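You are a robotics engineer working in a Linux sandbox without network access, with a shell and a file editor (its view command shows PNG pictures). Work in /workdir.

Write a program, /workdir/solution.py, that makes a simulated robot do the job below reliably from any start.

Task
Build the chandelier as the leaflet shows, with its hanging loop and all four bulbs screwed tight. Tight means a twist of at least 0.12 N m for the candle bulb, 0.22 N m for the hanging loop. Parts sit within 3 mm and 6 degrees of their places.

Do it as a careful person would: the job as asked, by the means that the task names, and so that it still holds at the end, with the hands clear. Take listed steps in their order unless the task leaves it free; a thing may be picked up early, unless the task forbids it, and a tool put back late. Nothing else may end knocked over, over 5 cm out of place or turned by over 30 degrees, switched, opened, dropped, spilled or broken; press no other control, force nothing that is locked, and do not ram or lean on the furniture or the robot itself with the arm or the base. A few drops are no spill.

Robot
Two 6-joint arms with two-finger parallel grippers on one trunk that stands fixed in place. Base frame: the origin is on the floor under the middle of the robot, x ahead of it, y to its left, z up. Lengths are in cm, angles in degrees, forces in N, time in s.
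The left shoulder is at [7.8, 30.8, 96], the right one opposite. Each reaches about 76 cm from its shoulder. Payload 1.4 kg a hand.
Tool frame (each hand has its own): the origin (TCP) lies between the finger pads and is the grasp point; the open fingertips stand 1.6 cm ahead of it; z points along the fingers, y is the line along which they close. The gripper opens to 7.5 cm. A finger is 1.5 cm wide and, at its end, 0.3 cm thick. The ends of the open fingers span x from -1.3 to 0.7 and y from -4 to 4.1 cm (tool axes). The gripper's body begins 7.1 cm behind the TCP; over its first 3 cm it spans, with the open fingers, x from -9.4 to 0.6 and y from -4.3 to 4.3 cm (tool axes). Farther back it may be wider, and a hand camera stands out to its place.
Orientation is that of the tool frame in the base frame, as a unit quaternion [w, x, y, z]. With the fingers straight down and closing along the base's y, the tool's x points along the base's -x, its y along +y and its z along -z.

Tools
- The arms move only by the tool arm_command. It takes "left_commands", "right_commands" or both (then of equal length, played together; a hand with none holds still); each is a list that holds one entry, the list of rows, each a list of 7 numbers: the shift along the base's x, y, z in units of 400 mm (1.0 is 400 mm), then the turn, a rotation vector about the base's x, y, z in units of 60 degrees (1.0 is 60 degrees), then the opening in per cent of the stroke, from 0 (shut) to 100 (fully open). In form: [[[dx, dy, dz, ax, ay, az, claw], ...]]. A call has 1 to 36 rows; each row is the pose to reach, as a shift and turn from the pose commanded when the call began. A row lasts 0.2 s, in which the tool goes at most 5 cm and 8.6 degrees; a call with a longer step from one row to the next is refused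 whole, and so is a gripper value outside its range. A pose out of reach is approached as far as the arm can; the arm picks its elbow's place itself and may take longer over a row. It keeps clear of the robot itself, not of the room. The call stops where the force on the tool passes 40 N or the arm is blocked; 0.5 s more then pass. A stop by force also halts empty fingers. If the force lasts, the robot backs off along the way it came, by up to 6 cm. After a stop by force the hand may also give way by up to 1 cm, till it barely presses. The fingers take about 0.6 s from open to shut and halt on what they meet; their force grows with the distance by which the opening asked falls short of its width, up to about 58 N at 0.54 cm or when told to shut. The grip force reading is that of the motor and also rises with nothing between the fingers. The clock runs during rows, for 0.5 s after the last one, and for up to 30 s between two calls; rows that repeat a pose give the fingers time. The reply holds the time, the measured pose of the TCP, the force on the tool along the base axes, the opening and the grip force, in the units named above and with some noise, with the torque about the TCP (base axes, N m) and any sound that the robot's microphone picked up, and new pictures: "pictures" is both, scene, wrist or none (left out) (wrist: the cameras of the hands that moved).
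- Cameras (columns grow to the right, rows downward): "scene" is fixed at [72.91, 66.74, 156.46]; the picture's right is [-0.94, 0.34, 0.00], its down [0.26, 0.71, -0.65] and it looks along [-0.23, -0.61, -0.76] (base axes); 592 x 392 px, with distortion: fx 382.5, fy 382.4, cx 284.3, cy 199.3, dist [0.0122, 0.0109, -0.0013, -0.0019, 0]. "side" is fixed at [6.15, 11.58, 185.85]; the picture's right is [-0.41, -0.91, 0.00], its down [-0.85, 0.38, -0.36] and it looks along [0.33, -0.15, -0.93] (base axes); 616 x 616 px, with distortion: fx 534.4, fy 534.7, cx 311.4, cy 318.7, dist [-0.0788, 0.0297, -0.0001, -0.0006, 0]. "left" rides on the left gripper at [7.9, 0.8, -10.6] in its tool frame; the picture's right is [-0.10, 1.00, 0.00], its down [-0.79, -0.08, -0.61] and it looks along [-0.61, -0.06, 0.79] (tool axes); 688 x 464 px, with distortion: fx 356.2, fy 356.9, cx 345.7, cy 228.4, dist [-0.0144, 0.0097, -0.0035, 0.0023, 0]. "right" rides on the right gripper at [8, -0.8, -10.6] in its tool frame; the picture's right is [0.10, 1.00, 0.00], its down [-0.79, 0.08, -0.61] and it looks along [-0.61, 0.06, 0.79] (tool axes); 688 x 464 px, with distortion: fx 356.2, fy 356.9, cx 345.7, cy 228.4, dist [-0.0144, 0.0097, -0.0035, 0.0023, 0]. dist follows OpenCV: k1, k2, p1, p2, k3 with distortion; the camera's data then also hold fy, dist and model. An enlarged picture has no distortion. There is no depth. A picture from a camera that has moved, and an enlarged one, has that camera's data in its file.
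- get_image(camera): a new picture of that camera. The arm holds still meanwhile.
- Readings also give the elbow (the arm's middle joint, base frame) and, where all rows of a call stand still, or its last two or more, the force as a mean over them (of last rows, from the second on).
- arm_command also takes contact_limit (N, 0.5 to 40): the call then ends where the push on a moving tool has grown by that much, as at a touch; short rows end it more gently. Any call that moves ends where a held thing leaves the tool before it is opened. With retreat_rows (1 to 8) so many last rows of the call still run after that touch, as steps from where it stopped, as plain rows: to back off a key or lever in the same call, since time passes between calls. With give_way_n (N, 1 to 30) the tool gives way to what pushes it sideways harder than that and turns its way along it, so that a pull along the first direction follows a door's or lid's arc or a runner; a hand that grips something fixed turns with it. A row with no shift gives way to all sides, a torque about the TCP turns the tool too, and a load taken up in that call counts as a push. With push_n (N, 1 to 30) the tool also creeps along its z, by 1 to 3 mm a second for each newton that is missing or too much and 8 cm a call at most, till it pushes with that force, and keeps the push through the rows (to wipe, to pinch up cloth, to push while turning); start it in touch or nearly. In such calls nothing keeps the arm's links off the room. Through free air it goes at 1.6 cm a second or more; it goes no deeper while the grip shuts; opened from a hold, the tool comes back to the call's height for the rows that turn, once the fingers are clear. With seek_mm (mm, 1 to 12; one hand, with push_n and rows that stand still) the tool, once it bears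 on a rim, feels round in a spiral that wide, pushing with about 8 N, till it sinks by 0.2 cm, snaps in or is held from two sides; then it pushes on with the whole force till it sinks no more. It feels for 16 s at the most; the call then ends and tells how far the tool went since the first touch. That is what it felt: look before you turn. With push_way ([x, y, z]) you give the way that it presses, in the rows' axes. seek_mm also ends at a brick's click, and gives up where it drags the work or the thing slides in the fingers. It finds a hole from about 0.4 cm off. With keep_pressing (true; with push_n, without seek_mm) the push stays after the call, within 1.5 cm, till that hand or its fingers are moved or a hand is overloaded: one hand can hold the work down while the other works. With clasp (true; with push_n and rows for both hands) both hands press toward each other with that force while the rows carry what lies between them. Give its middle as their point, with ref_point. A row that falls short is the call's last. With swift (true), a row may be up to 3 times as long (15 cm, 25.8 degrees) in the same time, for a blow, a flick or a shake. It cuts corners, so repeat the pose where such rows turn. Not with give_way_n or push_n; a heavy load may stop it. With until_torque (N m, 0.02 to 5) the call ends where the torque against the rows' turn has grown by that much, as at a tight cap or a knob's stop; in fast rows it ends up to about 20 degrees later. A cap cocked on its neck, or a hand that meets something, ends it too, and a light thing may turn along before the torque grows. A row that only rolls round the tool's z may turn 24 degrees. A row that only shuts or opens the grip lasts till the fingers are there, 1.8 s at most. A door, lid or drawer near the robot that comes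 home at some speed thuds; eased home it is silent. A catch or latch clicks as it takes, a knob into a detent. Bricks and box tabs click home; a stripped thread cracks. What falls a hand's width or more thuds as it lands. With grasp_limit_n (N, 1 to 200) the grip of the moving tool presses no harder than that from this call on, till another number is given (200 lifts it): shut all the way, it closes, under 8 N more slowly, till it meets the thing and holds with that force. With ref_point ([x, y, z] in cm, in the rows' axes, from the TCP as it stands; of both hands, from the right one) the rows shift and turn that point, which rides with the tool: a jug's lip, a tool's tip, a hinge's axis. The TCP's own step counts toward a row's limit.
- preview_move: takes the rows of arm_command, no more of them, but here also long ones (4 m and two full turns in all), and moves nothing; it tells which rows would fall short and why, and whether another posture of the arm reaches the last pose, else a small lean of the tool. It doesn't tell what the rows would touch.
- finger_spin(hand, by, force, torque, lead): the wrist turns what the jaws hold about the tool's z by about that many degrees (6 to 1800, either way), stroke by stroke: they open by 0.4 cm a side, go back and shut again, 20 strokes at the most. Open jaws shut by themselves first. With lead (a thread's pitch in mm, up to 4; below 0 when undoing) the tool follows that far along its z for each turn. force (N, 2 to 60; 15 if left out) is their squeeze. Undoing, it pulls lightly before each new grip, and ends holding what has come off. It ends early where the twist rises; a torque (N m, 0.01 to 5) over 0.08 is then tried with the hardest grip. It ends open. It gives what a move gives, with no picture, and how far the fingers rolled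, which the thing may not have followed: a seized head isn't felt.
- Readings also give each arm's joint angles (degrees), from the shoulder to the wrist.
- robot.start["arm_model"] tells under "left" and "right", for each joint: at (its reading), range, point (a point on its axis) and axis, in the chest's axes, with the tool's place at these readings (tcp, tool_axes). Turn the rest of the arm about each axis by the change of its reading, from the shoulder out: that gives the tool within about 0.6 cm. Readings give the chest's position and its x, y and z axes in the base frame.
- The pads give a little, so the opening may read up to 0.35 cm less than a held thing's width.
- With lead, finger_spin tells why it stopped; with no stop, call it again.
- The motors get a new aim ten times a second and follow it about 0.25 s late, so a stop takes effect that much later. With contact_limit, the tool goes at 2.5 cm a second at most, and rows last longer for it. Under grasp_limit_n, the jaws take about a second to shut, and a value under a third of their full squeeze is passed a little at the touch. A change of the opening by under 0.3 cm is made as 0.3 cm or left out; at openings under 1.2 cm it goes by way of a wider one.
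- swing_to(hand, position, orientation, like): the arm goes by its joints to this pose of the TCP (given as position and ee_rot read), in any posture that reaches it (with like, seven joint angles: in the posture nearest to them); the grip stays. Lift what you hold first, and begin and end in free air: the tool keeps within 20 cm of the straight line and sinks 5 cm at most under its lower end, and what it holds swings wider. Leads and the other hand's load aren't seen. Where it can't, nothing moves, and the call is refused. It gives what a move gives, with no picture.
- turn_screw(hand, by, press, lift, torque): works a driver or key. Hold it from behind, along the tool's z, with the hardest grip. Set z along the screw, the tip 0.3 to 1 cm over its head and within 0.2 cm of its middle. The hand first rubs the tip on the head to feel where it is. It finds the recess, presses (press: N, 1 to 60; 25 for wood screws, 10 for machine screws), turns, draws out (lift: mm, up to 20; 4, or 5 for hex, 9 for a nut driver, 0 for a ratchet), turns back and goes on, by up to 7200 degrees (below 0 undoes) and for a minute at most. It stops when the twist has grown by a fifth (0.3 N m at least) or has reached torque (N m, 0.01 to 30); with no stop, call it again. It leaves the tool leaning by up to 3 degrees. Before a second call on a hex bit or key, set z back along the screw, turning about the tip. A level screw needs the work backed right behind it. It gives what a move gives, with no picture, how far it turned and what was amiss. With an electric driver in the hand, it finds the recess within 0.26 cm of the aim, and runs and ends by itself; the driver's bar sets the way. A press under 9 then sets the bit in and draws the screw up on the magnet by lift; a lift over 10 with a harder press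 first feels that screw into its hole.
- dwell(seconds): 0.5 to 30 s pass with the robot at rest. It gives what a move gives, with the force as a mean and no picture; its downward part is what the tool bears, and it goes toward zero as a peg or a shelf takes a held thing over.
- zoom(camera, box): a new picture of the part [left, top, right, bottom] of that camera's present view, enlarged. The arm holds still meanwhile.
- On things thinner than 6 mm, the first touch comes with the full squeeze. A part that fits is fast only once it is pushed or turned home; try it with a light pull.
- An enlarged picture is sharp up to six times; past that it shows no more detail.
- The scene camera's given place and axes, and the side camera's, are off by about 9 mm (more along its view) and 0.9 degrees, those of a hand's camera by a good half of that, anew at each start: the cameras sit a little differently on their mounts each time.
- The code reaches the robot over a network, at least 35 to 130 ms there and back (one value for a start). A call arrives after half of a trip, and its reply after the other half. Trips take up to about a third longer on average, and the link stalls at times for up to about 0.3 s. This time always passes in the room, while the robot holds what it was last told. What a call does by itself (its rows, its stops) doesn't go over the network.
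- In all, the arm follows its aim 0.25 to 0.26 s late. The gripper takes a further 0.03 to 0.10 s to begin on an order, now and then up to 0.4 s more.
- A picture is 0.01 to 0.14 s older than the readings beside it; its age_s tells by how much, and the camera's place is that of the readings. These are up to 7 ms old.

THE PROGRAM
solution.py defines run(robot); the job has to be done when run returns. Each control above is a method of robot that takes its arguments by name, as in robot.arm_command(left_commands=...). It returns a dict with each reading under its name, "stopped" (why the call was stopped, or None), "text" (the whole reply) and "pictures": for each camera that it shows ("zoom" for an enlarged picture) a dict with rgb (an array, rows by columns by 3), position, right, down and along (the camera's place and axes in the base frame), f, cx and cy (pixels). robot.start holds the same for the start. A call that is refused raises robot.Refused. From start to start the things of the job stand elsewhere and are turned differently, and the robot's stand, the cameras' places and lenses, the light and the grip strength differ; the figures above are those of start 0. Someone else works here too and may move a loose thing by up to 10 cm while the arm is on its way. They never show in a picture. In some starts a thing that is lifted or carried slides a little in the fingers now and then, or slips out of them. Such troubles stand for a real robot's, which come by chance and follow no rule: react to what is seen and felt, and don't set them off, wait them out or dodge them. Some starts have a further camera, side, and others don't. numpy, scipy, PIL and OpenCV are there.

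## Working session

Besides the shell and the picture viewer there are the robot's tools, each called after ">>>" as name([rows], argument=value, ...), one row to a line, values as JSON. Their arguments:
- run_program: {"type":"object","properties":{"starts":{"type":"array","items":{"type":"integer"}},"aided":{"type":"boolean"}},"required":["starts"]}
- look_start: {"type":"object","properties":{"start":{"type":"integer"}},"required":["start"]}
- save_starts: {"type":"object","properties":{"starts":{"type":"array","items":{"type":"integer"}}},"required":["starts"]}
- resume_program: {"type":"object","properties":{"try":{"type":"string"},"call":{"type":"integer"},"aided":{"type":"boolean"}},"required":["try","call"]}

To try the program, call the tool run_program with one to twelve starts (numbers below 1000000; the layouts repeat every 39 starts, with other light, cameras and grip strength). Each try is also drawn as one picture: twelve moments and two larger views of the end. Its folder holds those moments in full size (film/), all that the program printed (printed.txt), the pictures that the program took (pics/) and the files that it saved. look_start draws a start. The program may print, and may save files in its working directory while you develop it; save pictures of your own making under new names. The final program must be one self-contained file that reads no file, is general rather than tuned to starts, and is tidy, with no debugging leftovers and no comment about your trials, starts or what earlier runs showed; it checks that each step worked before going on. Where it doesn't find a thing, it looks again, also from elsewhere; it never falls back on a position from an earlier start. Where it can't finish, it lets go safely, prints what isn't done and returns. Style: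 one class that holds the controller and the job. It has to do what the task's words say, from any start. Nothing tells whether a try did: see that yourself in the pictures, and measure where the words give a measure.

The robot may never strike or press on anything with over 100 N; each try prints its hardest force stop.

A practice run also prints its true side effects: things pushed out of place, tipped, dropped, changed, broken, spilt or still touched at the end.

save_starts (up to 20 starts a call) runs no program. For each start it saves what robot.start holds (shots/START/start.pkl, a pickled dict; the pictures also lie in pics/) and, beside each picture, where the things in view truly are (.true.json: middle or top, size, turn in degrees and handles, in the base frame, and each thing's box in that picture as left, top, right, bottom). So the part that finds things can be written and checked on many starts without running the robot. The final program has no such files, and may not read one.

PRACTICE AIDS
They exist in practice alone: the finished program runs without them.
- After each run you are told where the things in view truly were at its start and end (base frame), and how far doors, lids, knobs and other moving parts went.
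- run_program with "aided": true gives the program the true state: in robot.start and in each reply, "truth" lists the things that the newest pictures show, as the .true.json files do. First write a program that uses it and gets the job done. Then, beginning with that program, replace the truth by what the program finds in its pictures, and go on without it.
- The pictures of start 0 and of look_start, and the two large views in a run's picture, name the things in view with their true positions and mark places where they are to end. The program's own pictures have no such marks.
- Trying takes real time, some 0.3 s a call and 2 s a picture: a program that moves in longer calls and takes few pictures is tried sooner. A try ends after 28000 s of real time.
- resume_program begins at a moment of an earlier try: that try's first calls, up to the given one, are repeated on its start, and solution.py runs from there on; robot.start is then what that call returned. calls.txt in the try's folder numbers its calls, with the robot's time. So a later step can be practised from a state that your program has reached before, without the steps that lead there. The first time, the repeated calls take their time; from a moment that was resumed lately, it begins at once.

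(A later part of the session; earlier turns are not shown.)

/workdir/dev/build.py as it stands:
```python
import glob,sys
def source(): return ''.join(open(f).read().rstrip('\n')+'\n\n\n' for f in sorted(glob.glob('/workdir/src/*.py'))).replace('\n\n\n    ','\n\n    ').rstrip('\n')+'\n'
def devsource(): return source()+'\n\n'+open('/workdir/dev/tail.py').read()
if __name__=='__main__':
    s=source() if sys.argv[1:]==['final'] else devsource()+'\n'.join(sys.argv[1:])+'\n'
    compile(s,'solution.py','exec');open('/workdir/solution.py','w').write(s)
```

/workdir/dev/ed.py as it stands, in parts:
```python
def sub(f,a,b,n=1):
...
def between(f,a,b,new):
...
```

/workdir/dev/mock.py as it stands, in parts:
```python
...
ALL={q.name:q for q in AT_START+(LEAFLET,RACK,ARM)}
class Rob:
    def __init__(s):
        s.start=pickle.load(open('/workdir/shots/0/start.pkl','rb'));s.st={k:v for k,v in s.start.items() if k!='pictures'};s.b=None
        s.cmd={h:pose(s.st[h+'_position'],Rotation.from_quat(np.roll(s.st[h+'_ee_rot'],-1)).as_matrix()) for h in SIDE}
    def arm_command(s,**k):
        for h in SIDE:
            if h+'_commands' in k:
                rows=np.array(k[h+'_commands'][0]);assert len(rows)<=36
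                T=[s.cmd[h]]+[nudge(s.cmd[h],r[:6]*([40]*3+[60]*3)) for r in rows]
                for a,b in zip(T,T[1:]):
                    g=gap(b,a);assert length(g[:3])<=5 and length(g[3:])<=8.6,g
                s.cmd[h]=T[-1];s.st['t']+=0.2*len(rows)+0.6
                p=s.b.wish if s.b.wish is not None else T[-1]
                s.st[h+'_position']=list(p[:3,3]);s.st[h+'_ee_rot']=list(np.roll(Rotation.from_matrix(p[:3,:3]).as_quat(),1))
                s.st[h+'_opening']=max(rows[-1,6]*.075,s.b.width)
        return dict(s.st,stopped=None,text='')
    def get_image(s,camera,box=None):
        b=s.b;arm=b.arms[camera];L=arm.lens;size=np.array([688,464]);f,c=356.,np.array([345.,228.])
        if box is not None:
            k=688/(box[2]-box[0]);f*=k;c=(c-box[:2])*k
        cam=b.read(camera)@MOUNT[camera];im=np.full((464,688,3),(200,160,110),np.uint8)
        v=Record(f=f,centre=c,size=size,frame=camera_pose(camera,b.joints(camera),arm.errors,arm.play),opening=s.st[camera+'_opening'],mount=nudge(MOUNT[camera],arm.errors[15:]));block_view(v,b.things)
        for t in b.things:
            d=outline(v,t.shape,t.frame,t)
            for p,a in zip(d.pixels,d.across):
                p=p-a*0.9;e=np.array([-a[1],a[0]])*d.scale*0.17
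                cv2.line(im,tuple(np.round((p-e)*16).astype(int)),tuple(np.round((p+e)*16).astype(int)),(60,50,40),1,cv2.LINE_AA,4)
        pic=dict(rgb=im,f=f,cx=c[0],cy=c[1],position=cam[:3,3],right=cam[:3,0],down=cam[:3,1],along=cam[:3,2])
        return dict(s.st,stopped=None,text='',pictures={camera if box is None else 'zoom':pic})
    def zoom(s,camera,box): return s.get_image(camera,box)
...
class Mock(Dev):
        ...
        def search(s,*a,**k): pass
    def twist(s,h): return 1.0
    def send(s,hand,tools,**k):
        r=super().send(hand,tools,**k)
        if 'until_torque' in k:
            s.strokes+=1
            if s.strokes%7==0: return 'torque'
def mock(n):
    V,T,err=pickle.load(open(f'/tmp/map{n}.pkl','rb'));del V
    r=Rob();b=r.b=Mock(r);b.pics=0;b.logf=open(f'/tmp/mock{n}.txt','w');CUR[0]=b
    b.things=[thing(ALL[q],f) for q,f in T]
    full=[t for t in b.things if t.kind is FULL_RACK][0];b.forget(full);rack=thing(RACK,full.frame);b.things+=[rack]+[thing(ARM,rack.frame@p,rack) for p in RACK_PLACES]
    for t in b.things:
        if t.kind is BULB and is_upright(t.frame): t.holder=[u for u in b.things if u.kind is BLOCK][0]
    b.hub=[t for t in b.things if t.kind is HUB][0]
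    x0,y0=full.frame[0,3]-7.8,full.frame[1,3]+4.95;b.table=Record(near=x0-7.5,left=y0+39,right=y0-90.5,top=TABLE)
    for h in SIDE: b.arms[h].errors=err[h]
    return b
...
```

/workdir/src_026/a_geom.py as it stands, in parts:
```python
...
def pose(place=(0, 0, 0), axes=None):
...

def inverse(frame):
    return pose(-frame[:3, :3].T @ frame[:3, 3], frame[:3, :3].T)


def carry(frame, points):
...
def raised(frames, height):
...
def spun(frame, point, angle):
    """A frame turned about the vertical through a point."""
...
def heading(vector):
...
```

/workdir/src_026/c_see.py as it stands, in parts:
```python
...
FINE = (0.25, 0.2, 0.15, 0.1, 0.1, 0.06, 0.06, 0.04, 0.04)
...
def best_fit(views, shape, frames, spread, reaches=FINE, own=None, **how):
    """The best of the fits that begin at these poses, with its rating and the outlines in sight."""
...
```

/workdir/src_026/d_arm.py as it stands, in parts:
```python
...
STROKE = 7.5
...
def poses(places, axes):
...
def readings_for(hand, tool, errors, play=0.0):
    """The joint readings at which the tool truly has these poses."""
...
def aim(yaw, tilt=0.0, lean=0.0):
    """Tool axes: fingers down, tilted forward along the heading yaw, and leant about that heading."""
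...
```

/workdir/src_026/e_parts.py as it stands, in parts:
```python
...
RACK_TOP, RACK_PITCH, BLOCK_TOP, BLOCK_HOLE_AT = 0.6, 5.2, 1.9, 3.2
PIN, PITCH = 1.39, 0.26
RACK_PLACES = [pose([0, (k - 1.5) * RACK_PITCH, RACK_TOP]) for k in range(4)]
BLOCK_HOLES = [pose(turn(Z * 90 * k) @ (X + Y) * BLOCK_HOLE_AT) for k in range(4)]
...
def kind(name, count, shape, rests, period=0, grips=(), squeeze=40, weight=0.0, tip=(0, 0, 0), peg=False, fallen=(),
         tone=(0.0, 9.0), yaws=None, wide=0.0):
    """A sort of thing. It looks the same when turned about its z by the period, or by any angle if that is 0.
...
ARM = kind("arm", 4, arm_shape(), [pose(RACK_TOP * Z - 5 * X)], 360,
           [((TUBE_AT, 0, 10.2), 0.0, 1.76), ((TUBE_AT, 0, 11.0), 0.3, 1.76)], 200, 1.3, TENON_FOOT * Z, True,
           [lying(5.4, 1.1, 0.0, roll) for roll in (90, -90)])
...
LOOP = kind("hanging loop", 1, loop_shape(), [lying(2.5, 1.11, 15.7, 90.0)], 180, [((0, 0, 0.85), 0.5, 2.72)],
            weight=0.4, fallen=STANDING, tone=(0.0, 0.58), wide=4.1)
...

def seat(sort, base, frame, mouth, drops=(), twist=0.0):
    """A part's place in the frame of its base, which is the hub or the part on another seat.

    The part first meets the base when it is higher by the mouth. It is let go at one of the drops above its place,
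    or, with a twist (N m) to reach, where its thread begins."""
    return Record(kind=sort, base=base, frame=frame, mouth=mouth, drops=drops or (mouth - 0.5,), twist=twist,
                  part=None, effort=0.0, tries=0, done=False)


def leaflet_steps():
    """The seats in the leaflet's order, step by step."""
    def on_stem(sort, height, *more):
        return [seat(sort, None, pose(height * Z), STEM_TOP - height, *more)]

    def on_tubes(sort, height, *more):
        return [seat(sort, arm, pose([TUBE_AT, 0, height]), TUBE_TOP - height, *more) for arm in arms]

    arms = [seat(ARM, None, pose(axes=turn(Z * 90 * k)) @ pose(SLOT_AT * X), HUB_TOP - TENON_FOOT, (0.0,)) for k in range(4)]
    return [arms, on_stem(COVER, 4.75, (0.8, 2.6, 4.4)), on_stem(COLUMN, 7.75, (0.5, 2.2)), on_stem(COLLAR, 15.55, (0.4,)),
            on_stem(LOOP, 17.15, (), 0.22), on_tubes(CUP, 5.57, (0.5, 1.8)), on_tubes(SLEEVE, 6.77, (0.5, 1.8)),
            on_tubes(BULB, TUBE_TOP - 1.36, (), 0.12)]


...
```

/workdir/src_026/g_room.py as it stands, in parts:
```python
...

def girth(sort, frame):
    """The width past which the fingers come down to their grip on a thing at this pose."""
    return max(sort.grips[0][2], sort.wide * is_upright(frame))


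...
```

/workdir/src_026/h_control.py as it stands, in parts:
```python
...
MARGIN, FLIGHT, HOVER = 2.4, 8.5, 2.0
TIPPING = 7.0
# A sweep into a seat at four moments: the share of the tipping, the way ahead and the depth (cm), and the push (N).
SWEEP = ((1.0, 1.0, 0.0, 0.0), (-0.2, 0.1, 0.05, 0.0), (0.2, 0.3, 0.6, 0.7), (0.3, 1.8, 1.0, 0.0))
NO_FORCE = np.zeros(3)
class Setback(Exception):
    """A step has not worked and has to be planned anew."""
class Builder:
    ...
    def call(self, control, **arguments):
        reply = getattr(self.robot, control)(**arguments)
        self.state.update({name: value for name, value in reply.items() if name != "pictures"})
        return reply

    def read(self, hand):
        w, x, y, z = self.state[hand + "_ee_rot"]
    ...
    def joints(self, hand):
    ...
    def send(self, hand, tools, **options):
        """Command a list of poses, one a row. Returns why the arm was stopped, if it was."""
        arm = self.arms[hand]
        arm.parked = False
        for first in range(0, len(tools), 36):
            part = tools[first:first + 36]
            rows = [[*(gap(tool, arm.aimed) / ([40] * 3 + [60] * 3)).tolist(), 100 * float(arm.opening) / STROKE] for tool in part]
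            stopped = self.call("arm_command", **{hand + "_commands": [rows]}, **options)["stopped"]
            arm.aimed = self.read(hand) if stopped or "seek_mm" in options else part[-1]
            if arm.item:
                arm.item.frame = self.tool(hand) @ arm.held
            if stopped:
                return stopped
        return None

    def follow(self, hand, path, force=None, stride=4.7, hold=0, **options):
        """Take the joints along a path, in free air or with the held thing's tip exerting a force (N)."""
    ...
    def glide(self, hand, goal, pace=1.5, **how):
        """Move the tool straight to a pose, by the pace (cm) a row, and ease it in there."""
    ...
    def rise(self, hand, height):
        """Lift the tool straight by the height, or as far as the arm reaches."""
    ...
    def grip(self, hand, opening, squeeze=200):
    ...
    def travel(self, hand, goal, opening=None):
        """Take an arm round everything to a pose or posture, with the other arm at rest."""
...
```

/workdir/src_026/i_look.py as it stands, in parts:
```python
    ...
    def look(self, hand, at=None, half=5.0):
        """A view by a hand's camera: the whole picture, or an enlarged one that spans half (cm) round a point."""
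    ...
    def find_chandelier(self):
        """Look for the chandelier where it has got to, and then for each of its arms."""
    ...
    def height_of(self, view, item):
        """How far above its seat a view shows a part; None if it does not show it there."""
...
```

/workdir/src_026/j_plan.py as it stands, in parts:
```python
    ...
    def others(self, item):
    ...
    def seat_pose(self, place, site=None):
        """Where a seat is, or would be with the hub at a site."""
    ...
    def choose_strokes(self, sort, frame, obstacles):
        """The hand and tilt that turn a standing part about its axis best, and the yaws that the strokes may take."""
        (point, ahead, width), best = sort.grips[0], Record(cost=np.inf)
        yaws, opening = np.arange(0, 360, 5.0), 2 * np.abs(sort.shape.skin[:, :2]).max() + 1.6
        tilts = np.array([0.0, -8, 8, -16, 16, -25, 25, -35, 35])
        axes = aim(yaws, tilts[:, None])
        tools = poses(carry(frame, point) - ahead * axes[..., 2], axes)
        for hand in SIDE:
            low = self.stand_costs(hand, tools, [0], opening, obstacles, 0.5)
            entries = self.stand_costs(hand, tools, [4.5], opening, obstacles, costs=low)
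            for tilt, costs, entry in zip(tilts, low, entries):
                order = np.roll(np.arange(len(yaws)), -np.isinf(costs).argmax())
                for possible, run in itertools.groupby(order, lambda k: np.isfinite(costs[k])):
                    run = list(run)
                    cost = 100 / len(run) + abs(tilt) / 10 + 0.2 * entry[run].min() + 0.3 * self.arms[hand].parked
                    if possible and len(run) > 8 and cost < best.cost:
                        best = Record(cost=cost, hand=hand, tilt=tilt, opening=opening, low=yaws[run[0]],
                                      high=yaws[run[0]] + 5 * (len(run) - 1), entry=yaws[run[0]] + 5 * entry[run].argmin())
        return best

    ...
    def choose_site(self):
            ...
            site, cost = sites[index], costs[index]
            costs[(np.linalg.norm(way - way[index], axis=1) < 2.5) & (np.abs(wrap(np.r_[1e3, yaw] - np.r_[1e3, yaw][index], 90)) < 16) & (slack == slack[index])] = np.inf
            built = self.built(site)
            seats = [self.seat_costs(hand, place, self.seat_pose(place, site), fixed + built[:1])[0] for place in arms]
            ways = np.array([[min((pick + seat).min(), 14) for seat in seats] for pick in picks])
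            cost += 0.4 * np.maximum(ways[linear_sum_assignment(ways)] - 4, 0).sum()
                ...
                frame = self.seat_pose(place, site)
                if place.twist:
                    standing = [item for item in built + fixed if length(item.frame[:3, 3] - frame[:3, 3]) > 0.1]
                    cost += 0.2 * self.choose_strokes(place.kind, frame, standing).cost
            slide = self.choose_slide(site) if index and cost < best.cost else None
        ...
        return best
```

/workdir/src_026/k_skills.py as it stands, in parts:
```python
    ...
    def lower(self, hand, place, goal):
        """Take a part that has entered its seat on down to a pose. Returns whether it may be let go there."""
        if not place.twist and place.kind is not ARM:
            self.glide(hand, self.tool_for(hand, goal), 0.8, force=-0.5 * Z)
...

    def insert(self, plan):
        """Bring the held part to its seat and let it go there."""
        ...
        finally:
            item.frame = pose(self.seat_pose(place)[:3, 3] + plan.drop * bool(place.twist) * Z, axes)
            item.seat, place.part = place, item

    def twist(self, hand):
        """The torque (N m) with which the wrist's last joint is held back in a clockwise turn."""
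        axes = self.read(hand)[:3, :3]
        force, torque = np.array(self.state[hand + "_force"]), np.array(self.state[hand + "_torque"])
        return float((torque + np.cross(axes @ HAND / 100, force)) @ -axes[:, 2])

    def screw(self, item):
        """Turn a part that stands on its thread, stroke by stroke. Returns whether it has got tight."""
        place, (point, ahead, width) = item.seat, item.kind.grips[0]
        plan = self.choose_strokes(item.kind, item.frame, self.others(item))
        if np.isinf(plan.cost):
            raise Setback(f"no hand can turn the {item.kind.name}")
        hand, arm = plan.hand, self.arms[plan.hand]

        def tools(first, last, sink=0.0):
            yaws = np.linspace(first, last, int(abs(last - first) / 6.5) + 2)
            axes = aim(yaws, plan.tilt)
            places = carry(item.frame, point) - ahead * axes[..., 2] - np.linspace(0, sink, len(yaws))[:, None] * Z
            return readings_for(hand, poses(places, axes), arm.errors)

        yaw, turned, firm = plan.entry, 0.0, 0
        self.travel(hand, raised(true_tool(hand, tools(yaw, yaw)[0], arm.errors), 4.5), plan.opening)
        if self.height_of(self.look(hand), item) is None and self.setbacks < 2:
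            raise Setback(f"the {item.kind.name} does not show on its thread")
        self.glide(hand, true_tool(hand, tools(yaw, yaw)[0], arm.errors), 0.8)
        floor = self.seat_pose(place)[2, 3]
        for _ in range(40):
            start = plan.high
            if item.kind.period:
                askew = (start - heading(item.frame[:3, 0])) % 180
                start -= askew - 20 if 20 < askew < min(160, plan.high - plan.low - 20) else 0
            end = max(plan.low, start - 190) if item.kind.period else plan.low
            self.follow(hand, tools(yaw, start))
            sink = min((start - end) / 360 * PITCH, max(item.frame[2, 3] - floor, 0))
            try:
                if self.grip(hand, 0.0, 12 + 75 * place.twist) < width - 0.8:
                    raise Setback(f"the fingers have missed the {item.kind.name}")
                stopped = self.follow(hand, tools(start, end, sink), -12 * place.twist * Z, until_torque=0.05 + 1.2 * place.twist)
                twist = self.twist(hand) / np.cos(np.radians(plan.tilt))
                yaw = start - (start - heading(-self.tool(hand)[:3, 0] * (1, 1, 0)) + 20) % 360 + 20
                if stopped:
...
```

```bash
cd /workdir/dev; grep -n "twist\|PITCH" ../src/*.py | grep -v RACK_PITCH; cat > /tmp/e1.py <<'EOF'
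from ed import *
sub('a_geom.py','''def inverse(frame):
    return pose(-frame[:3, :3].T @ frame[:3, 3], frame[:3, :3].T)
''','''def inverse(frame):
    return np.linalg.inv(frame)
''')
sub('e_parts.py','PIN, PITCH = 1.39, 0.26\n','''PIN = 1.39
# A thread: the twist (N m) that it needs, its pitch, and how far (degrees) it is turned before small steps begin.
LOOP_THREAD, BULB_THREAD = Record(twist=0.22, pitch=0.18, run=1150), Record(twist=0.12, pitch=0.26, run=2000)
''')
sub('e_parts.py','def seat(sort, base, frame, mouth, drops=(), twist=0.0):','def seat(sort, base, frame, mouth, drops=(), thread=None):')
sub('e_parts.py','or, with a twist (N m) to reach, where its thread begins."""','or where its thread begins."""')
sub('e_parts.py','''twist=twist,
                  part=None, effort=0.0, tries=0, done=False)''','''thread=thread,
                  part=None, effort=0.0, tries=0, turned=0.0, done=False)''')
sub('e_parts.py','(), 0.22)','(), LOOP_THREAD)')
sub('e_parts.py','(), 0.12)','(), BULB_THREAD)')
sub('g_room.py','def girth(sort, frame):','''def turning_tools(sort, frame, yaws, tilts):
    """The tool's poses for turning a standing part about its axis, with the fingertips clear of what it sits on."""
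    (point, ahead, _), axes = sort.grips[0], aim(yaws, tilts)
    return poses(carry(frame, point) - max(ahead, 1.9 - point[2]) * axes[..., 2], axes)


def girth(sort, frame):''')
sub('j_plan.py','''        (point, ahead, width), best = sort.grips[0], Record(cost=np.inf)
        yaws, opening = np.arange(0, 360, 5.0), 2 * np.abs(sort.shape.skin[:, :2]).max() + 1.6
        tilts = np.array([0.0, -8, 8, -16, 16, -25, 25, -35, 35])
        axes = aim(yaws, tilts[:, None])
        tools = poses(carry(frame, point) - ahead * axes[..., 2], axes)
''','''        yaws, opening = np.arange(0, 360, 5.0), 2 * np.abs(sort.shape.skin[:, :2]).max() + 1.6
        tilts = np.array([0.0, -8, 8, -16, 16, -25, 25, -35, 35])
        tools, best = turning_tools(sort, frame, yaws, tilts[:, None]), Record(cost=np.inf)
''')
sub('j_plan.py','if place.twist:','if place.thread:')
sub('k_skills.py','if not place.twist and place.kind is not ARM:','if not place.thread and place.kind is not ARM:')
sub('k_skills.py','''bool(place.twist) * Z, axes)
            item.seat, place.part = place, item''','''bool(place.thread) * Z, axes)
            item.seat, place.part, place.turned = place, item, 0.0''')
between('k_skills.py','    def twist(self, hand):',None,'''    def twist(self, hand):
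        """The torque (N m) that holds the hand back in a clockwise turn, beyond its own friction."""
        return self.state[hand + "_torque"][2] - WRIST_DRAG

    def circle(self, plan, item, yaw, force=None):
        """Take the hand round the axis of a standing part to a yaw."""
        yaws = np.linspace(plan.yaw, yaw, int(abs(yaw - plan.yaw) / 7) + 2)[1:]
        tools, plan.yaw = turning_tools(item.kind, item.frame, yaws, plan.tilt), yaw
        self.follow(plan.hand, readings_for(plan.hand, tools, self.arms[plan.hand].errors), force)

    def stroke(self, plan, item, end):
        """Grip a part on its thread and turn it till the hand is at the end yaw. Returns whether it has got tight.

        As it comes home the steps get smaller, and the hand presses so that the table holds the chandelier."""
        hand, place, thread = plan.hand, item.seat, item.seat.thread
        floor = self.seat_pose(place)[2, 3]
        try:
            if self.grip(hand, 0.0, 180 * thread.twist) < item.kind.grips[0][2] - 0.8:
                raise Setback(f"the fingers have missed the {item.kind.name}")
            while plan.yaw > end:
                step = min(plan.yaw - end, 4 if plan.firm else 10 if place.turned > thread.run else 65)
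                sink = np.clip(item.frame[2, 3] - floor, 0, step / 360 * thread.pitch)
                item.frame = raised(spun(item.frame, item.frame[:3, 3], -step), -sink)
                place.turned += step
                self.circle(plan, item, plan.yaw - step, -(50 if plan.firm else 25) * thread.twist * Z)
                twist = self.twist(hand)
                plan.firm = plan.firm + 1 if twist > 0.11 else 0
                if plan.firm > 1 and twist > thread.twist + max(0.06, 0.28 - 0.04 * plan.firm):
                    return True
            return False
        finally:
            self.follow(hand, [self.joints(hand)], NO_FORCE)
            self.grip(hand, plan.opening)

    def screw(self, item):
        """Turn a part that stands on its thread, stroke by stroke. Returns whether it has got tight."""
        plan, place = self.choose_strokes(item.kind, item.frame, self.others(item)), item.seat
        if np.isinf(plan.cost):
            raise Setback(f"no hand can turn the {item.kind.name}")
        plan.yaw, plan.firm, limit, tight = plan.entry, 0, place.turned + 2100, False
        self.travel(plan.hand, raised(turning_tools(item.kind, item.frame, plan.yaw, plan.tilt), 4.5), plan.opening)
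        if self.height_of(self.look(plan.hand), item) is None and self.setbacks < 2:
            raise Setback(f"the {item.kind.name} does not show on its thread")
        self.glide(plan.hand, turning_tools(item.kind, item.frame, plan.yaw, plan.tilt), 0.8)
        while not tight and place.turned < limit:
            start, end = plan.high, plan.low
            if item.kind.period:
                askew = (start - heading(item.frame[:3, 0]) + 12) % 180 - 12
                start -= askew if 0 < askew < start - end - 15 else 0
                end = max(end, min(start, plan.high - 185) if start < plan.high - 40 else start - 180)
            self.circle(plan, item, start)
            tight = self.stroke(plan, item, end)
        self.circle(plan, item, plan.entry)
        self.rise(plan.hand, 5.5)
        return tight
''')
sub('h_control.py','TIPPING = 7.0\n','TIPPING, WRIST_DRAG = 7.0, 0.11\n')
sub('h_control.py','100 * float(arm.opening) / STROKE] for tool in part]','claw] for tool in part]')
sub('h_control.py','''        arm.parked = False
        for first''','''        arm.parked, claw = False, float(np.clip(100 * arm.opening / STROKE, 0, 100))
        for first''')
sub('h_control.py','''        reply = getattr(self.robot, control)(**arguments)
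''','''        try:
            reply = getattr(self.robot, control)(**arguments)
        except self.robot.Refused as refusal:
            raise Setback(f"a call was refused: {refusal}") from refusal
''')
sub('l_job.py','''        if place.twist:
            tight = self.screw(item)
''','''        if place.thread:
            tight = self.screw(item)
            if not place.base:
                self.find_chandelier()
''')
EOF
python /tmp/e1.py
```

```text
../src/e_parts.py:9:PIN, PITCH = 1.39, 0.26
../src/e_parts.py:113:def seat(sort, base, frame, mouth, drops=(), twist=0.0):
../src/e_parts.py:117:    or, with a twist (N m) to reach, where its thread begins."""
../src/e_parts.py:118:    return Record(kind=sort, base=base, frame=frame, mouth=mouth, drops=drops or (mouth - 0.5,), twist=twist,
../src/j_plan.py:213:                if place.twist:
../src/k_skills.py:160:        if not place.twist and place.kind is not ARM:
../src/k_skills.py:185:            item.frame = pose(self.seat_pose(place)[:3, 3] + plan.drop * bool(place.twist) * Z, axes)
../src/k_skills.py:188:    def twist(self, hand):
../src/k_skills.py:221:            sink = min((start - end) / 360 * PITCH, max(item.frame[2, 3] - floor, 0))
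../src/k_skills.py:223:                if self.grip(hand, 0.0, 12 + 75 * place.twist) < width - 0.8:
../src/k_skills.py:225:                stopped = self.follow(hand, tools(start, end, sink), -12 * place.twist * Z, until_torque=0.05 + 1.2 * place.twist)
../src/k_skills.py:226:                twist = self.twist(hand) / np.cos(np.radians(plan.tilt))
../src/k_skills.py:234:            firm = firm + 1 + (twist > 0.12 + 1.5 * place.twist) if stopped and twist > 0.1 + place.twist else 0
../src/l_job.py:81:        if place.twist:Traceback (most recent call last):
  File "/tmp/e1.py", line 1, in <module>
    from ed import *
ModuleNotFoundError: No module named 'ed'
```

```bash
cd /workdir/dev; python - <<'EOF'
s=open('/tmp/e1.py').read()
a=s.index("            start, end = plan.high, plan.low"); b=s.index("        self.circle(plan, item, plan.entry)")
s=s[:a]+'''            start = plan.high - ((plan.high - heading(item.frame[:3, 0])) % 180 if item.kind.period else 0)
            self.circle(plan, item, start if start > plan.low + 15 else plan.high)
            tight = self.stroke(plan, item)
'''+s[b:]
s=s.replace('def stroke(self, plan, item, end):','def stroke(self, plan, item):').replace('turn it till the hand is at the end yaw.','turn it as far as the hand can.').replace('while plan.yaw > end:','while plan.yaw > plan.low:').replace('min(plan.yaw - end,','min(plan.yaw - plan.low,')
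s+='''
sub('j_plan.py',"""0.3 * self.arms[hand].parked
                    if possible""","""0.3 * self.arms[hand].parked
                    cost += 3 * (5 * len(run) <= sort.period)
                    if possible""")
sub('i_look.py',"""        found, rating, share = best_fit([view], item.shape, starts, spread, FINE, item, pivot=np.zeros(3))
        if rating < 0.3 or share < 0.15:
            return None
""","""        found, rating, share = best_fit([view], item.shape, starts, spread, FINE, item, pivot=np.zeros(3))
        if rating < 0.45 and place.kind is LOOP:
            starts = [spun(start, start[:3, 3], yaw) for start in starts for yaw in range(0, 180, 20)]
            found, rating, share = best_fit([view], item.shape, starts, spread, FINE, item, pivot=np.zeros(3))
        if rating < 0.3 or share < 0.15:
            return None
""")
'''
open('/tmp/e1.py','w').write(s)
EOF
PYTHONPATH=. python /tmp/e1.py
python - <<'EOF'
import sys; sys.path.insert(0,'/workdir/dev')
from ed import *
m='/workdir/dev/mock.py'
between(m,"    def twist(s,h): return 1.0","def mock(n)","""    def twist(s,h):
        p=[p for st in s.steps for p in st if p.part and not p.done][0]
        return 0.45 if p.turned>(1380 if p.kind is LOOP else 1080) else 0.0
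""")
sub(m,"class Rob:\n","class Rob:\n    Refused=KeyError\n")
EOF
cat ../src/c_see.py; python mock.py 1 3 13
```

```text
# ---------------------------------------------------------------- pictures

CHANNELS = np.array([[0.33, 0.45, 0.22], [0.9, -0.9, 0.0], [0.4, 0.4, -0.8]], np.float32)
COARSE = (0.5, 0.4, 0.3, 0.2, 0.15)
FINE = (0.25, 0.2, 0.15, 0.1, 0.1, 0.06, 0.06, 0.04, 0.04)


def view_of(picture):
    """A picture as an ideal pinhole view."""
    rgb = picture["rgb"]
    f, cx, cy = picture["f"], picture["cx"], picture["cy"]
    if picture.get("dist") is not None:
        lens = np.array([[f, 0, cx], [0, picture.get("fy", f), cy], [0, 0, 1]])
        ideal = np.array([[f, 0, cx], [0, f, cy], [0, 0, 1]])
        maps = cv2.initUndistortRectifyMap(lens, np.array(picture["dist"], float), None, ideal,
                                           rgb.shape[1::-1], cv2.CV_32FC1)
        rgb = cv2.remap(rgb, *maps, cv2.INTER_CUBIC, borderMode=cv2.BORDER_REPLICATE)
    u, _, v = np.linalg.svd(np.array([picture["right"], picture["down"], picture["along"]], float).T)
    return Record(rgb=rgb, f=f, centre=np.array([cx, cy]), size=np.array(rgb.shape[1::-1]),
                  frame=pose(picture["position"], u @ v), blockers=[], maps={})


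def project(view, points):
    """Pixels and depths of points."""
    local = carry(inverse(view.frame), points)
    depth = np.maximum(local[..., 2], 0.5)
    return view.centre + view.f * local[..., :2] / depth[..., None], local[..., 2]


def in_sight(view, points, own=None, border=4):
    """Which points lie in the picture and behind none of the view's blockers."""
    pixels, depth = project(view, points)
    seen = (depth > 2) & (pixels > border).all(1) & (pixels < view.size - 1 - border).all(1)
    eye = view.frame[:3, 3]
    rays = unit(points - eye)
    for blocker in view.blockers:
        if blocker is not own:
            middle = carry(blocker.frame, blocker.shape.middle) - eye
            near = seen & (middle @ middle - (rays @ middle) ** 2 < blocker.shape.radius ** 2)
            if near.any():
                back = inverse(blocker.frame)
                seen[near] = ~hides(blocker.shape, carry(back, points[near]), carry(back, eye))
    return seen


def outline(view, shape, frame, own=None):
    """The visible edge samples of a shape at a pose: their places in the shape, pixels and normals."""
    points, normals, valid = contour(shape, carry(inverse(frame), view.frame[:3, 3]))
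    whole = valid.sum()
    valid[valid] = in_sight(view, carry(frame, points[valid]), own)
    pixels, depth = project(view, carry(frame, points[valid]))
    across = unit((normals[valid] @ frame[:3, :3].T @ view.frame[:3, :3])[:, :2])
    return Record(points=points[valid], pixels=pixels, across=across, share=len(pixels) / max(whole, 1),
                  scale=view.f / depth.mean() if len(depth) else 1.0)


def sample(image, pixels, border=cv2.BORDER_REPLICATE):
    pixels = np.asarray(pixels, np.float32)
    return cv2.remap(image, pixels, None, cv2.INTER_LINEAR, borderMode=border)


def tones(view, sigma=0.5):
    """The picture in lightness and two colour differences, blurred by about sigma pixels."""
    level = int(round(np.log2(max(sigma, 0.5))))
    if level not in view.maps:
        blurred = cv2.GaussianBlur(view.rgb.astype(np.float32), (0, 0), np.hypot(0.8, 2.0 ** level * (level >= 0)))
        view.maps[level] = cv2.transform(blurred, CHANNELS)
    return view.maps[level]


def snap(view, drawn, reach):
    """For each drawn sample, the offset to the likeliest edge within reach (pixels) and its weight (0 to 1)."""
    stride = max(0.5, reach / 10)
    count = int(np.ceil(reach / stride)) + 2
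    offsets = np.arange(-count, count + 1) * stride
    image = tones(view, stride * 0.9)
    pixels = drawn.pixels[:, None] + offsets[None, :, None] * drawn.across[:, None]
    along = (drawn.across @ [[0, 1], [-1, 0]])[:, None] * max(1.5, stride * 1.5)
    profile = (sample(image, pixels) + sample(image, pixels + along) + sample(image, pixels - along)) / 3
    slope = np.linalg.norm(profile[:, 2:] - profile[:, :-2], axis=2) / (2 * stride)
    clear = slope * max(1.0, stride) / (profile[:, 1:-1, 0] + 40) / 0.02
    clear = clear ** 2 / (1 + clear ** 2)
    middle = slope[:, 1:-1]
    peaks = (middle >= slope[:, 2:]) & (middle > slope[:, :-2])
    nearness = np.exp(-0.5 * (offsets[2:-2] / (0.6 * reach)) ** 2)
    best = (peaks * np.sqrt(middle) * clear[:, 1:-1] * nearness).argmax(1)
    rows = np.arange(len(best))
    before, at, after = slope[rows, best], slope[rows, best + 1], slope[rows, best + 2]
    fraction = np.clip(0.5 * (before - after) / np.minimum(before - 2 * at + after, -1e-6), -0.5, 0.5)
    offset = offsets[best + 2] + fraction * stride
    return offset, clear[rows, best + 1] * peaks[rows, best] / (1 + (offset / (0.4 * reach)) ** 2) ** 2


def edge_field(view, shrink):
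    """For each pixel of the shrunken picture: how clear an edge it has, and its direction as a doubled angle."""
    key = ("edges", shrink)
    if key not in view.maps:
        image = tones(view)
        if shrink > 1:
            image = cv2.resize(image, None, fx=1 / shrink, fy=1 / shrink, interpolation=cv2.INTER_AREA)
        dx, dy = (cv2.Sobel(image, cv2.CV_32F, k, 1 - k) / 8 / (image[..., :1] + 40) for k in (1, 0))
        xx, xy, yy = (cv2.transform(product, np.ones((1, 3))) for product in (dx * dx, dx * dy, dy * dy))
        clear = 1 / (xx + yy + 0.025 ** 2)
        view.maps[key] = np.dstack([(xx + yy) * clear, (xx - yy) * clear, 2 * xy * clear, np.ones_like(xx)])
    return view.maps[key]


def match(field, shrink, pixels, across):
    """How well edges with these normals agree with an edge field at the pixels, and whether they are in sight."""
    clear, cosine, sine, seen = cv2.split(sample(field, (pixels + 0.5) / shrink - 0.5, cv2.BORDER_CONSTANT))
    x, y = across.astype(np.float32).T
    agree = 0.5 + 0.5 * (cosine * (x * x - y * y) + sine * (2 * x * y)) / (clear + 1e-6)
    agree *= agree
    return clear * (agree * agree - 0.27) / 0.73, seen


def support(view, drawn):
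    """How well the picture bears out an outline, from about 0 to 1."""
    if len(drawn.pixels) < 6:
        return 0.0
    shrink = max(1, int(drawn.scale / 16))
    return float(match(edge_field(view, shrink), shrink, drawn.pixels[None], drawn.across)[0].mean())


def slide(view, drawn, reach, shrink):
    """The shift in pixels that lays the drawn edges best on the picture's, and how well."""
    count = int(np.ceil(reach / shrink))
    shifts = np.mgrid[-count:count + 1, -count:count + 1].reshape(2, -1).T.astype(np.float32)
    some = np.linspace(0, len(drawn.pixels) - 1, min(len(drawn.pixels), 200)).astype(int)
    pixels = drawn.pixels[some].astype(np.float32) + shifts[:, None] * shrink
    score = match(edge_field(view, shrink), shrink, pixels, drawn.across[some])[0].mean(1)
    score *= 1 - 0.2 * (shifts ** 2).sum(1) / count ** 2
    return shifts[score.argmax()] * float(shrink), float(score.max())


def leverage(view, points, across, pivot):
    """How far the samples move along their normals (pixels) for a nudge about the pivot."""
    local = carry(inverse(view.frame), points)
    pull = np.c_[across, -(across * local[:, :2]).sum(1) / local[:, 2]] * (view.f / local[:, 2:])
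    pull = pull @ view.frame[:3, :3].T
    return np.c_[pull, np.radians(np.cross(points - pivot, pull))]


def fit(views, shape, frame, spread, reaches=FINE, own=None, pivot=None, play=0.0):
    """Nudge a shape about a pivot, within the spread of each coordinate, till its outline lies on the views' edges.

    With play (cm) it is first slid that far over the first view."""
    centre = pose(shape.middle if pivot is None else pivot)
    prior, start = np.diag(np.array(spread, float) ** -2), frame @ centre
    for stage, reach in enumerate((0.1,) * bool(play) + tuple(reaches)):
        sliding = play > 0 and stage == 0
        pivot = frame @ centre
        stiffness, pull = prior.copy(), -prior @ gap(pivot, start)
        for view in views[:1] if sliding else views:
            drawn = outline(view, shape, frame, own)
            if len(drawn.pixels) >= 6:
                pixels = max(1.5, reach * drawn.scale)
                lever = leverage(view, carry(frame, drawn.points), drawn.across, pivot[:3, 3])
                if sliding:
                    shift = slide(view, drawn, play * drawn.scale, 1 + int(drawn.scale * max(0.07, play / 40)))[0]
                    offset, weight, lever[:, 3:] = drawn.across @ shift, 1.0, 0.0
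                else:
                    offset, weight = snap(view, drawn, pixels)
                weighted = lever.T * weight * min(1, 12 / reach / len(lever)) / (0.8 * pixels) ** 2
                stiffness, pull = stiffness + weighted @ lever, pull + weighted @ offset
        frame = nudge(pivot, np.linalg.solve(stiffness, pull)) @ inverse(centre)
    return frame


def rating_of(views, shape, frame, own=None):
    """The support for a shape at a pose over the views, and how many whole outlines of it they show."""
    drawings = [outline(view, shape, frame, own) for view in views]
    shares = sum(drawn.share for drawn in drawings)
    return sum(support(view, drawn) * drawn.share for view, drawn in zip(views, drawings)) / max(shares, 1e-3), shares


def best_fit(views, shape, frames, spread, reaches=FINE, own=None, **how):
    """The best of the fits that begin at these poses, with its rating and the outlines in sight."""
    fits = [fit(views, shape, frame, spread, reaches, own, **how) for frame in frames]
    return max(((frame, *rating_of(views, shape, frame, own)) for frame in fits),
               key=lambda result: result[1] * min(result[2], 0.8) ** 0.3)


def aspect(shape, eye):
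    """A few samples of the shape's outline as seen from about this direction."""
    key = tuple(np.floor(unit(eye - shape.middle) * 6) + 0.5)
    if key not in shape.aspects:
        points, normals, valid = contour(shape, shape.middle + unit(key) * max(40, 2 * shape.radius))
        some = np.flatnonzero(valid)
        some = some[np.linspace(0, len(some) - 1, min(len(some), 48)).astype(int)]
        shape.aspects[key] = np.array([points[some], normals[some]], np.float32)
    return shape.aspects[key]


def evidence(view, field, shrink, shape, frame, shifts):
    """For each shift of a shape's pose: the support in an edge field and the share of its outline in sight."""
    points, normals = aspect(shape, carry(inverse(frame), view.frame[:3, 3]))
    seen = inverse(view.frame) @ frame
    local, moves = carry(seen, points).astype(np.float32), (shifts @ view.frame[:3, :3]).astype(np.float32)
    zoom = np.float32(view.f) / np.maximum(local[:, 2] + moves[:, 2:], 1)
    pixels = np.dstack([(local[:, k] + moves[:, k:k + 1]) * zoom + np.float32(view.centre[k]) for k in (0, 1)])
    value, sight = match(field, shrink, pixels, unit((normals @ seen[:3, :3].T)[:, :2]))
    return value.mean(1), sight.mean(1)


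def wood(view):
    """For each pixel of the picture shrunk by four, whether it has the warm colour of the table."""
    if "wood" not in view.maps:
        red, _, blue = cv2.split(cv2.resize(view.rgb, None, fx=0.25, fy=0.25, interpolation=cv2.INTER_AREA) + 1e-3)
        warmth = (red - blue) / red * (red > 45)
        warm = warmth[warmth > 0.25]
        view.maps["wood"] = (warmth > (np.median(warm) - 0.12 if len(warm) else 0.25)).astype(np.float32)
    return view.maps["wood"]


The chandelier is built.
1 calls 608 t 1337 pics 148 cpu 39 seated 20
The chandelier is built.
3 calls 606 t 1336 pics 145 cpu 53 seated 20
The chandelier is built.
13 calls 650 t 1399 pics 151 cpu 83 seated 20
```

```bash
cd /workdir/runs; for d in 026_start* 025_start*; do echo $d $(stat -c '%w|%y' $d/state_0000_survey.pkl | cut -d'|' -f2 | cut -c12-19) $(stat -c %y $d/log.txt | cut -c12-19) $(tail -1 $d/log.txt | cut -c1-30) $(grep -a -E '^ *[0-9]+ +[0-9]+\.[0-9] ' $d/log.txt | tail -1 | cut -c1-12); done; ls 026_start0 | grep -v -e '^v0' -e state_; df -h /workdir | tail -1
```

```text
026_start0 14:48:48 15:28:26 501 1161.5 PRINT calls 501 cp 501 1161.5
026_start11 14:49:50 15:35:22 635 1441.8 PRINT calls 635 cp 635 1441.8
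026_start13 14:49:55 15:35:03 590 1389.0 PRINT calls 590 cp 590 1389.0
026_start16 14:48:45 15:25:31 491 1149.0 PRINT calls 491 cp 491 1149.0
026_start2 14:48:47 15:24:06 487 1136.5 PRINT calls 487 cp 487 1136.5
026_start4 14:50:41 14:50:41 0 0.0 PRINT calls 0 cpu 0 0.0
026_start6 14:48:48 15:29:33 536 1226.7 PRINT calls 536 cp 536 1226.7
026_start7 14:49:57 15:48:56 677 1717.9 PRINT calls 677 cp 677 1717.9
026_start8 14:49:57 15:19:15 470 842.9 PRINT calls 470 cp 470 842.9
025_start0 13:02:41 13:20:08 287 539.2 PRINT calls 287 cp 287 539.2
025_start1 13:01:50 13:18:41 271 525.8 PRINT calls 271 cp 271 525.8
025_start13 13:01:51 13:28:52 363 908.7 PRINT calls 363 cp 363 908.7
025_start2 13:02:47 13:28:26 392 775.7 PRINT calls 392 cp 392 775.7
025_start3 13:02:42 13:42:51 535 1174.6 PRINT calls 535 cp 535 1174.6
025_start5 13:01:45 13:23:15 337 625.7 PRINT calls 337 cp 337 625.7
025_start8 13:02:48 13:24:26 326 735.4 PRINT calls 326 cp 326 735.4
025_start9 13:01:45 13:25:44 381 747.7 PRINT calls 381 cp 381 747.7
calls.txt
film
film.png
log.txt
pics
printed.txt
replies.pkl
solution.py
/dev/vda        252G  5.2G   76G   7% /
```

```bash
cd /workdir; python dev/build.py; cp -r src src_027; ls dev/resume.txt 2>&1; free -m
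```

```text
ls: cannot access 'dev/resume.txt': No such file or directory
               total        used        free      shared  buff/cache   available
Mem:            3984         336        3389          13         495        3648
Swap:              0           0           0
```

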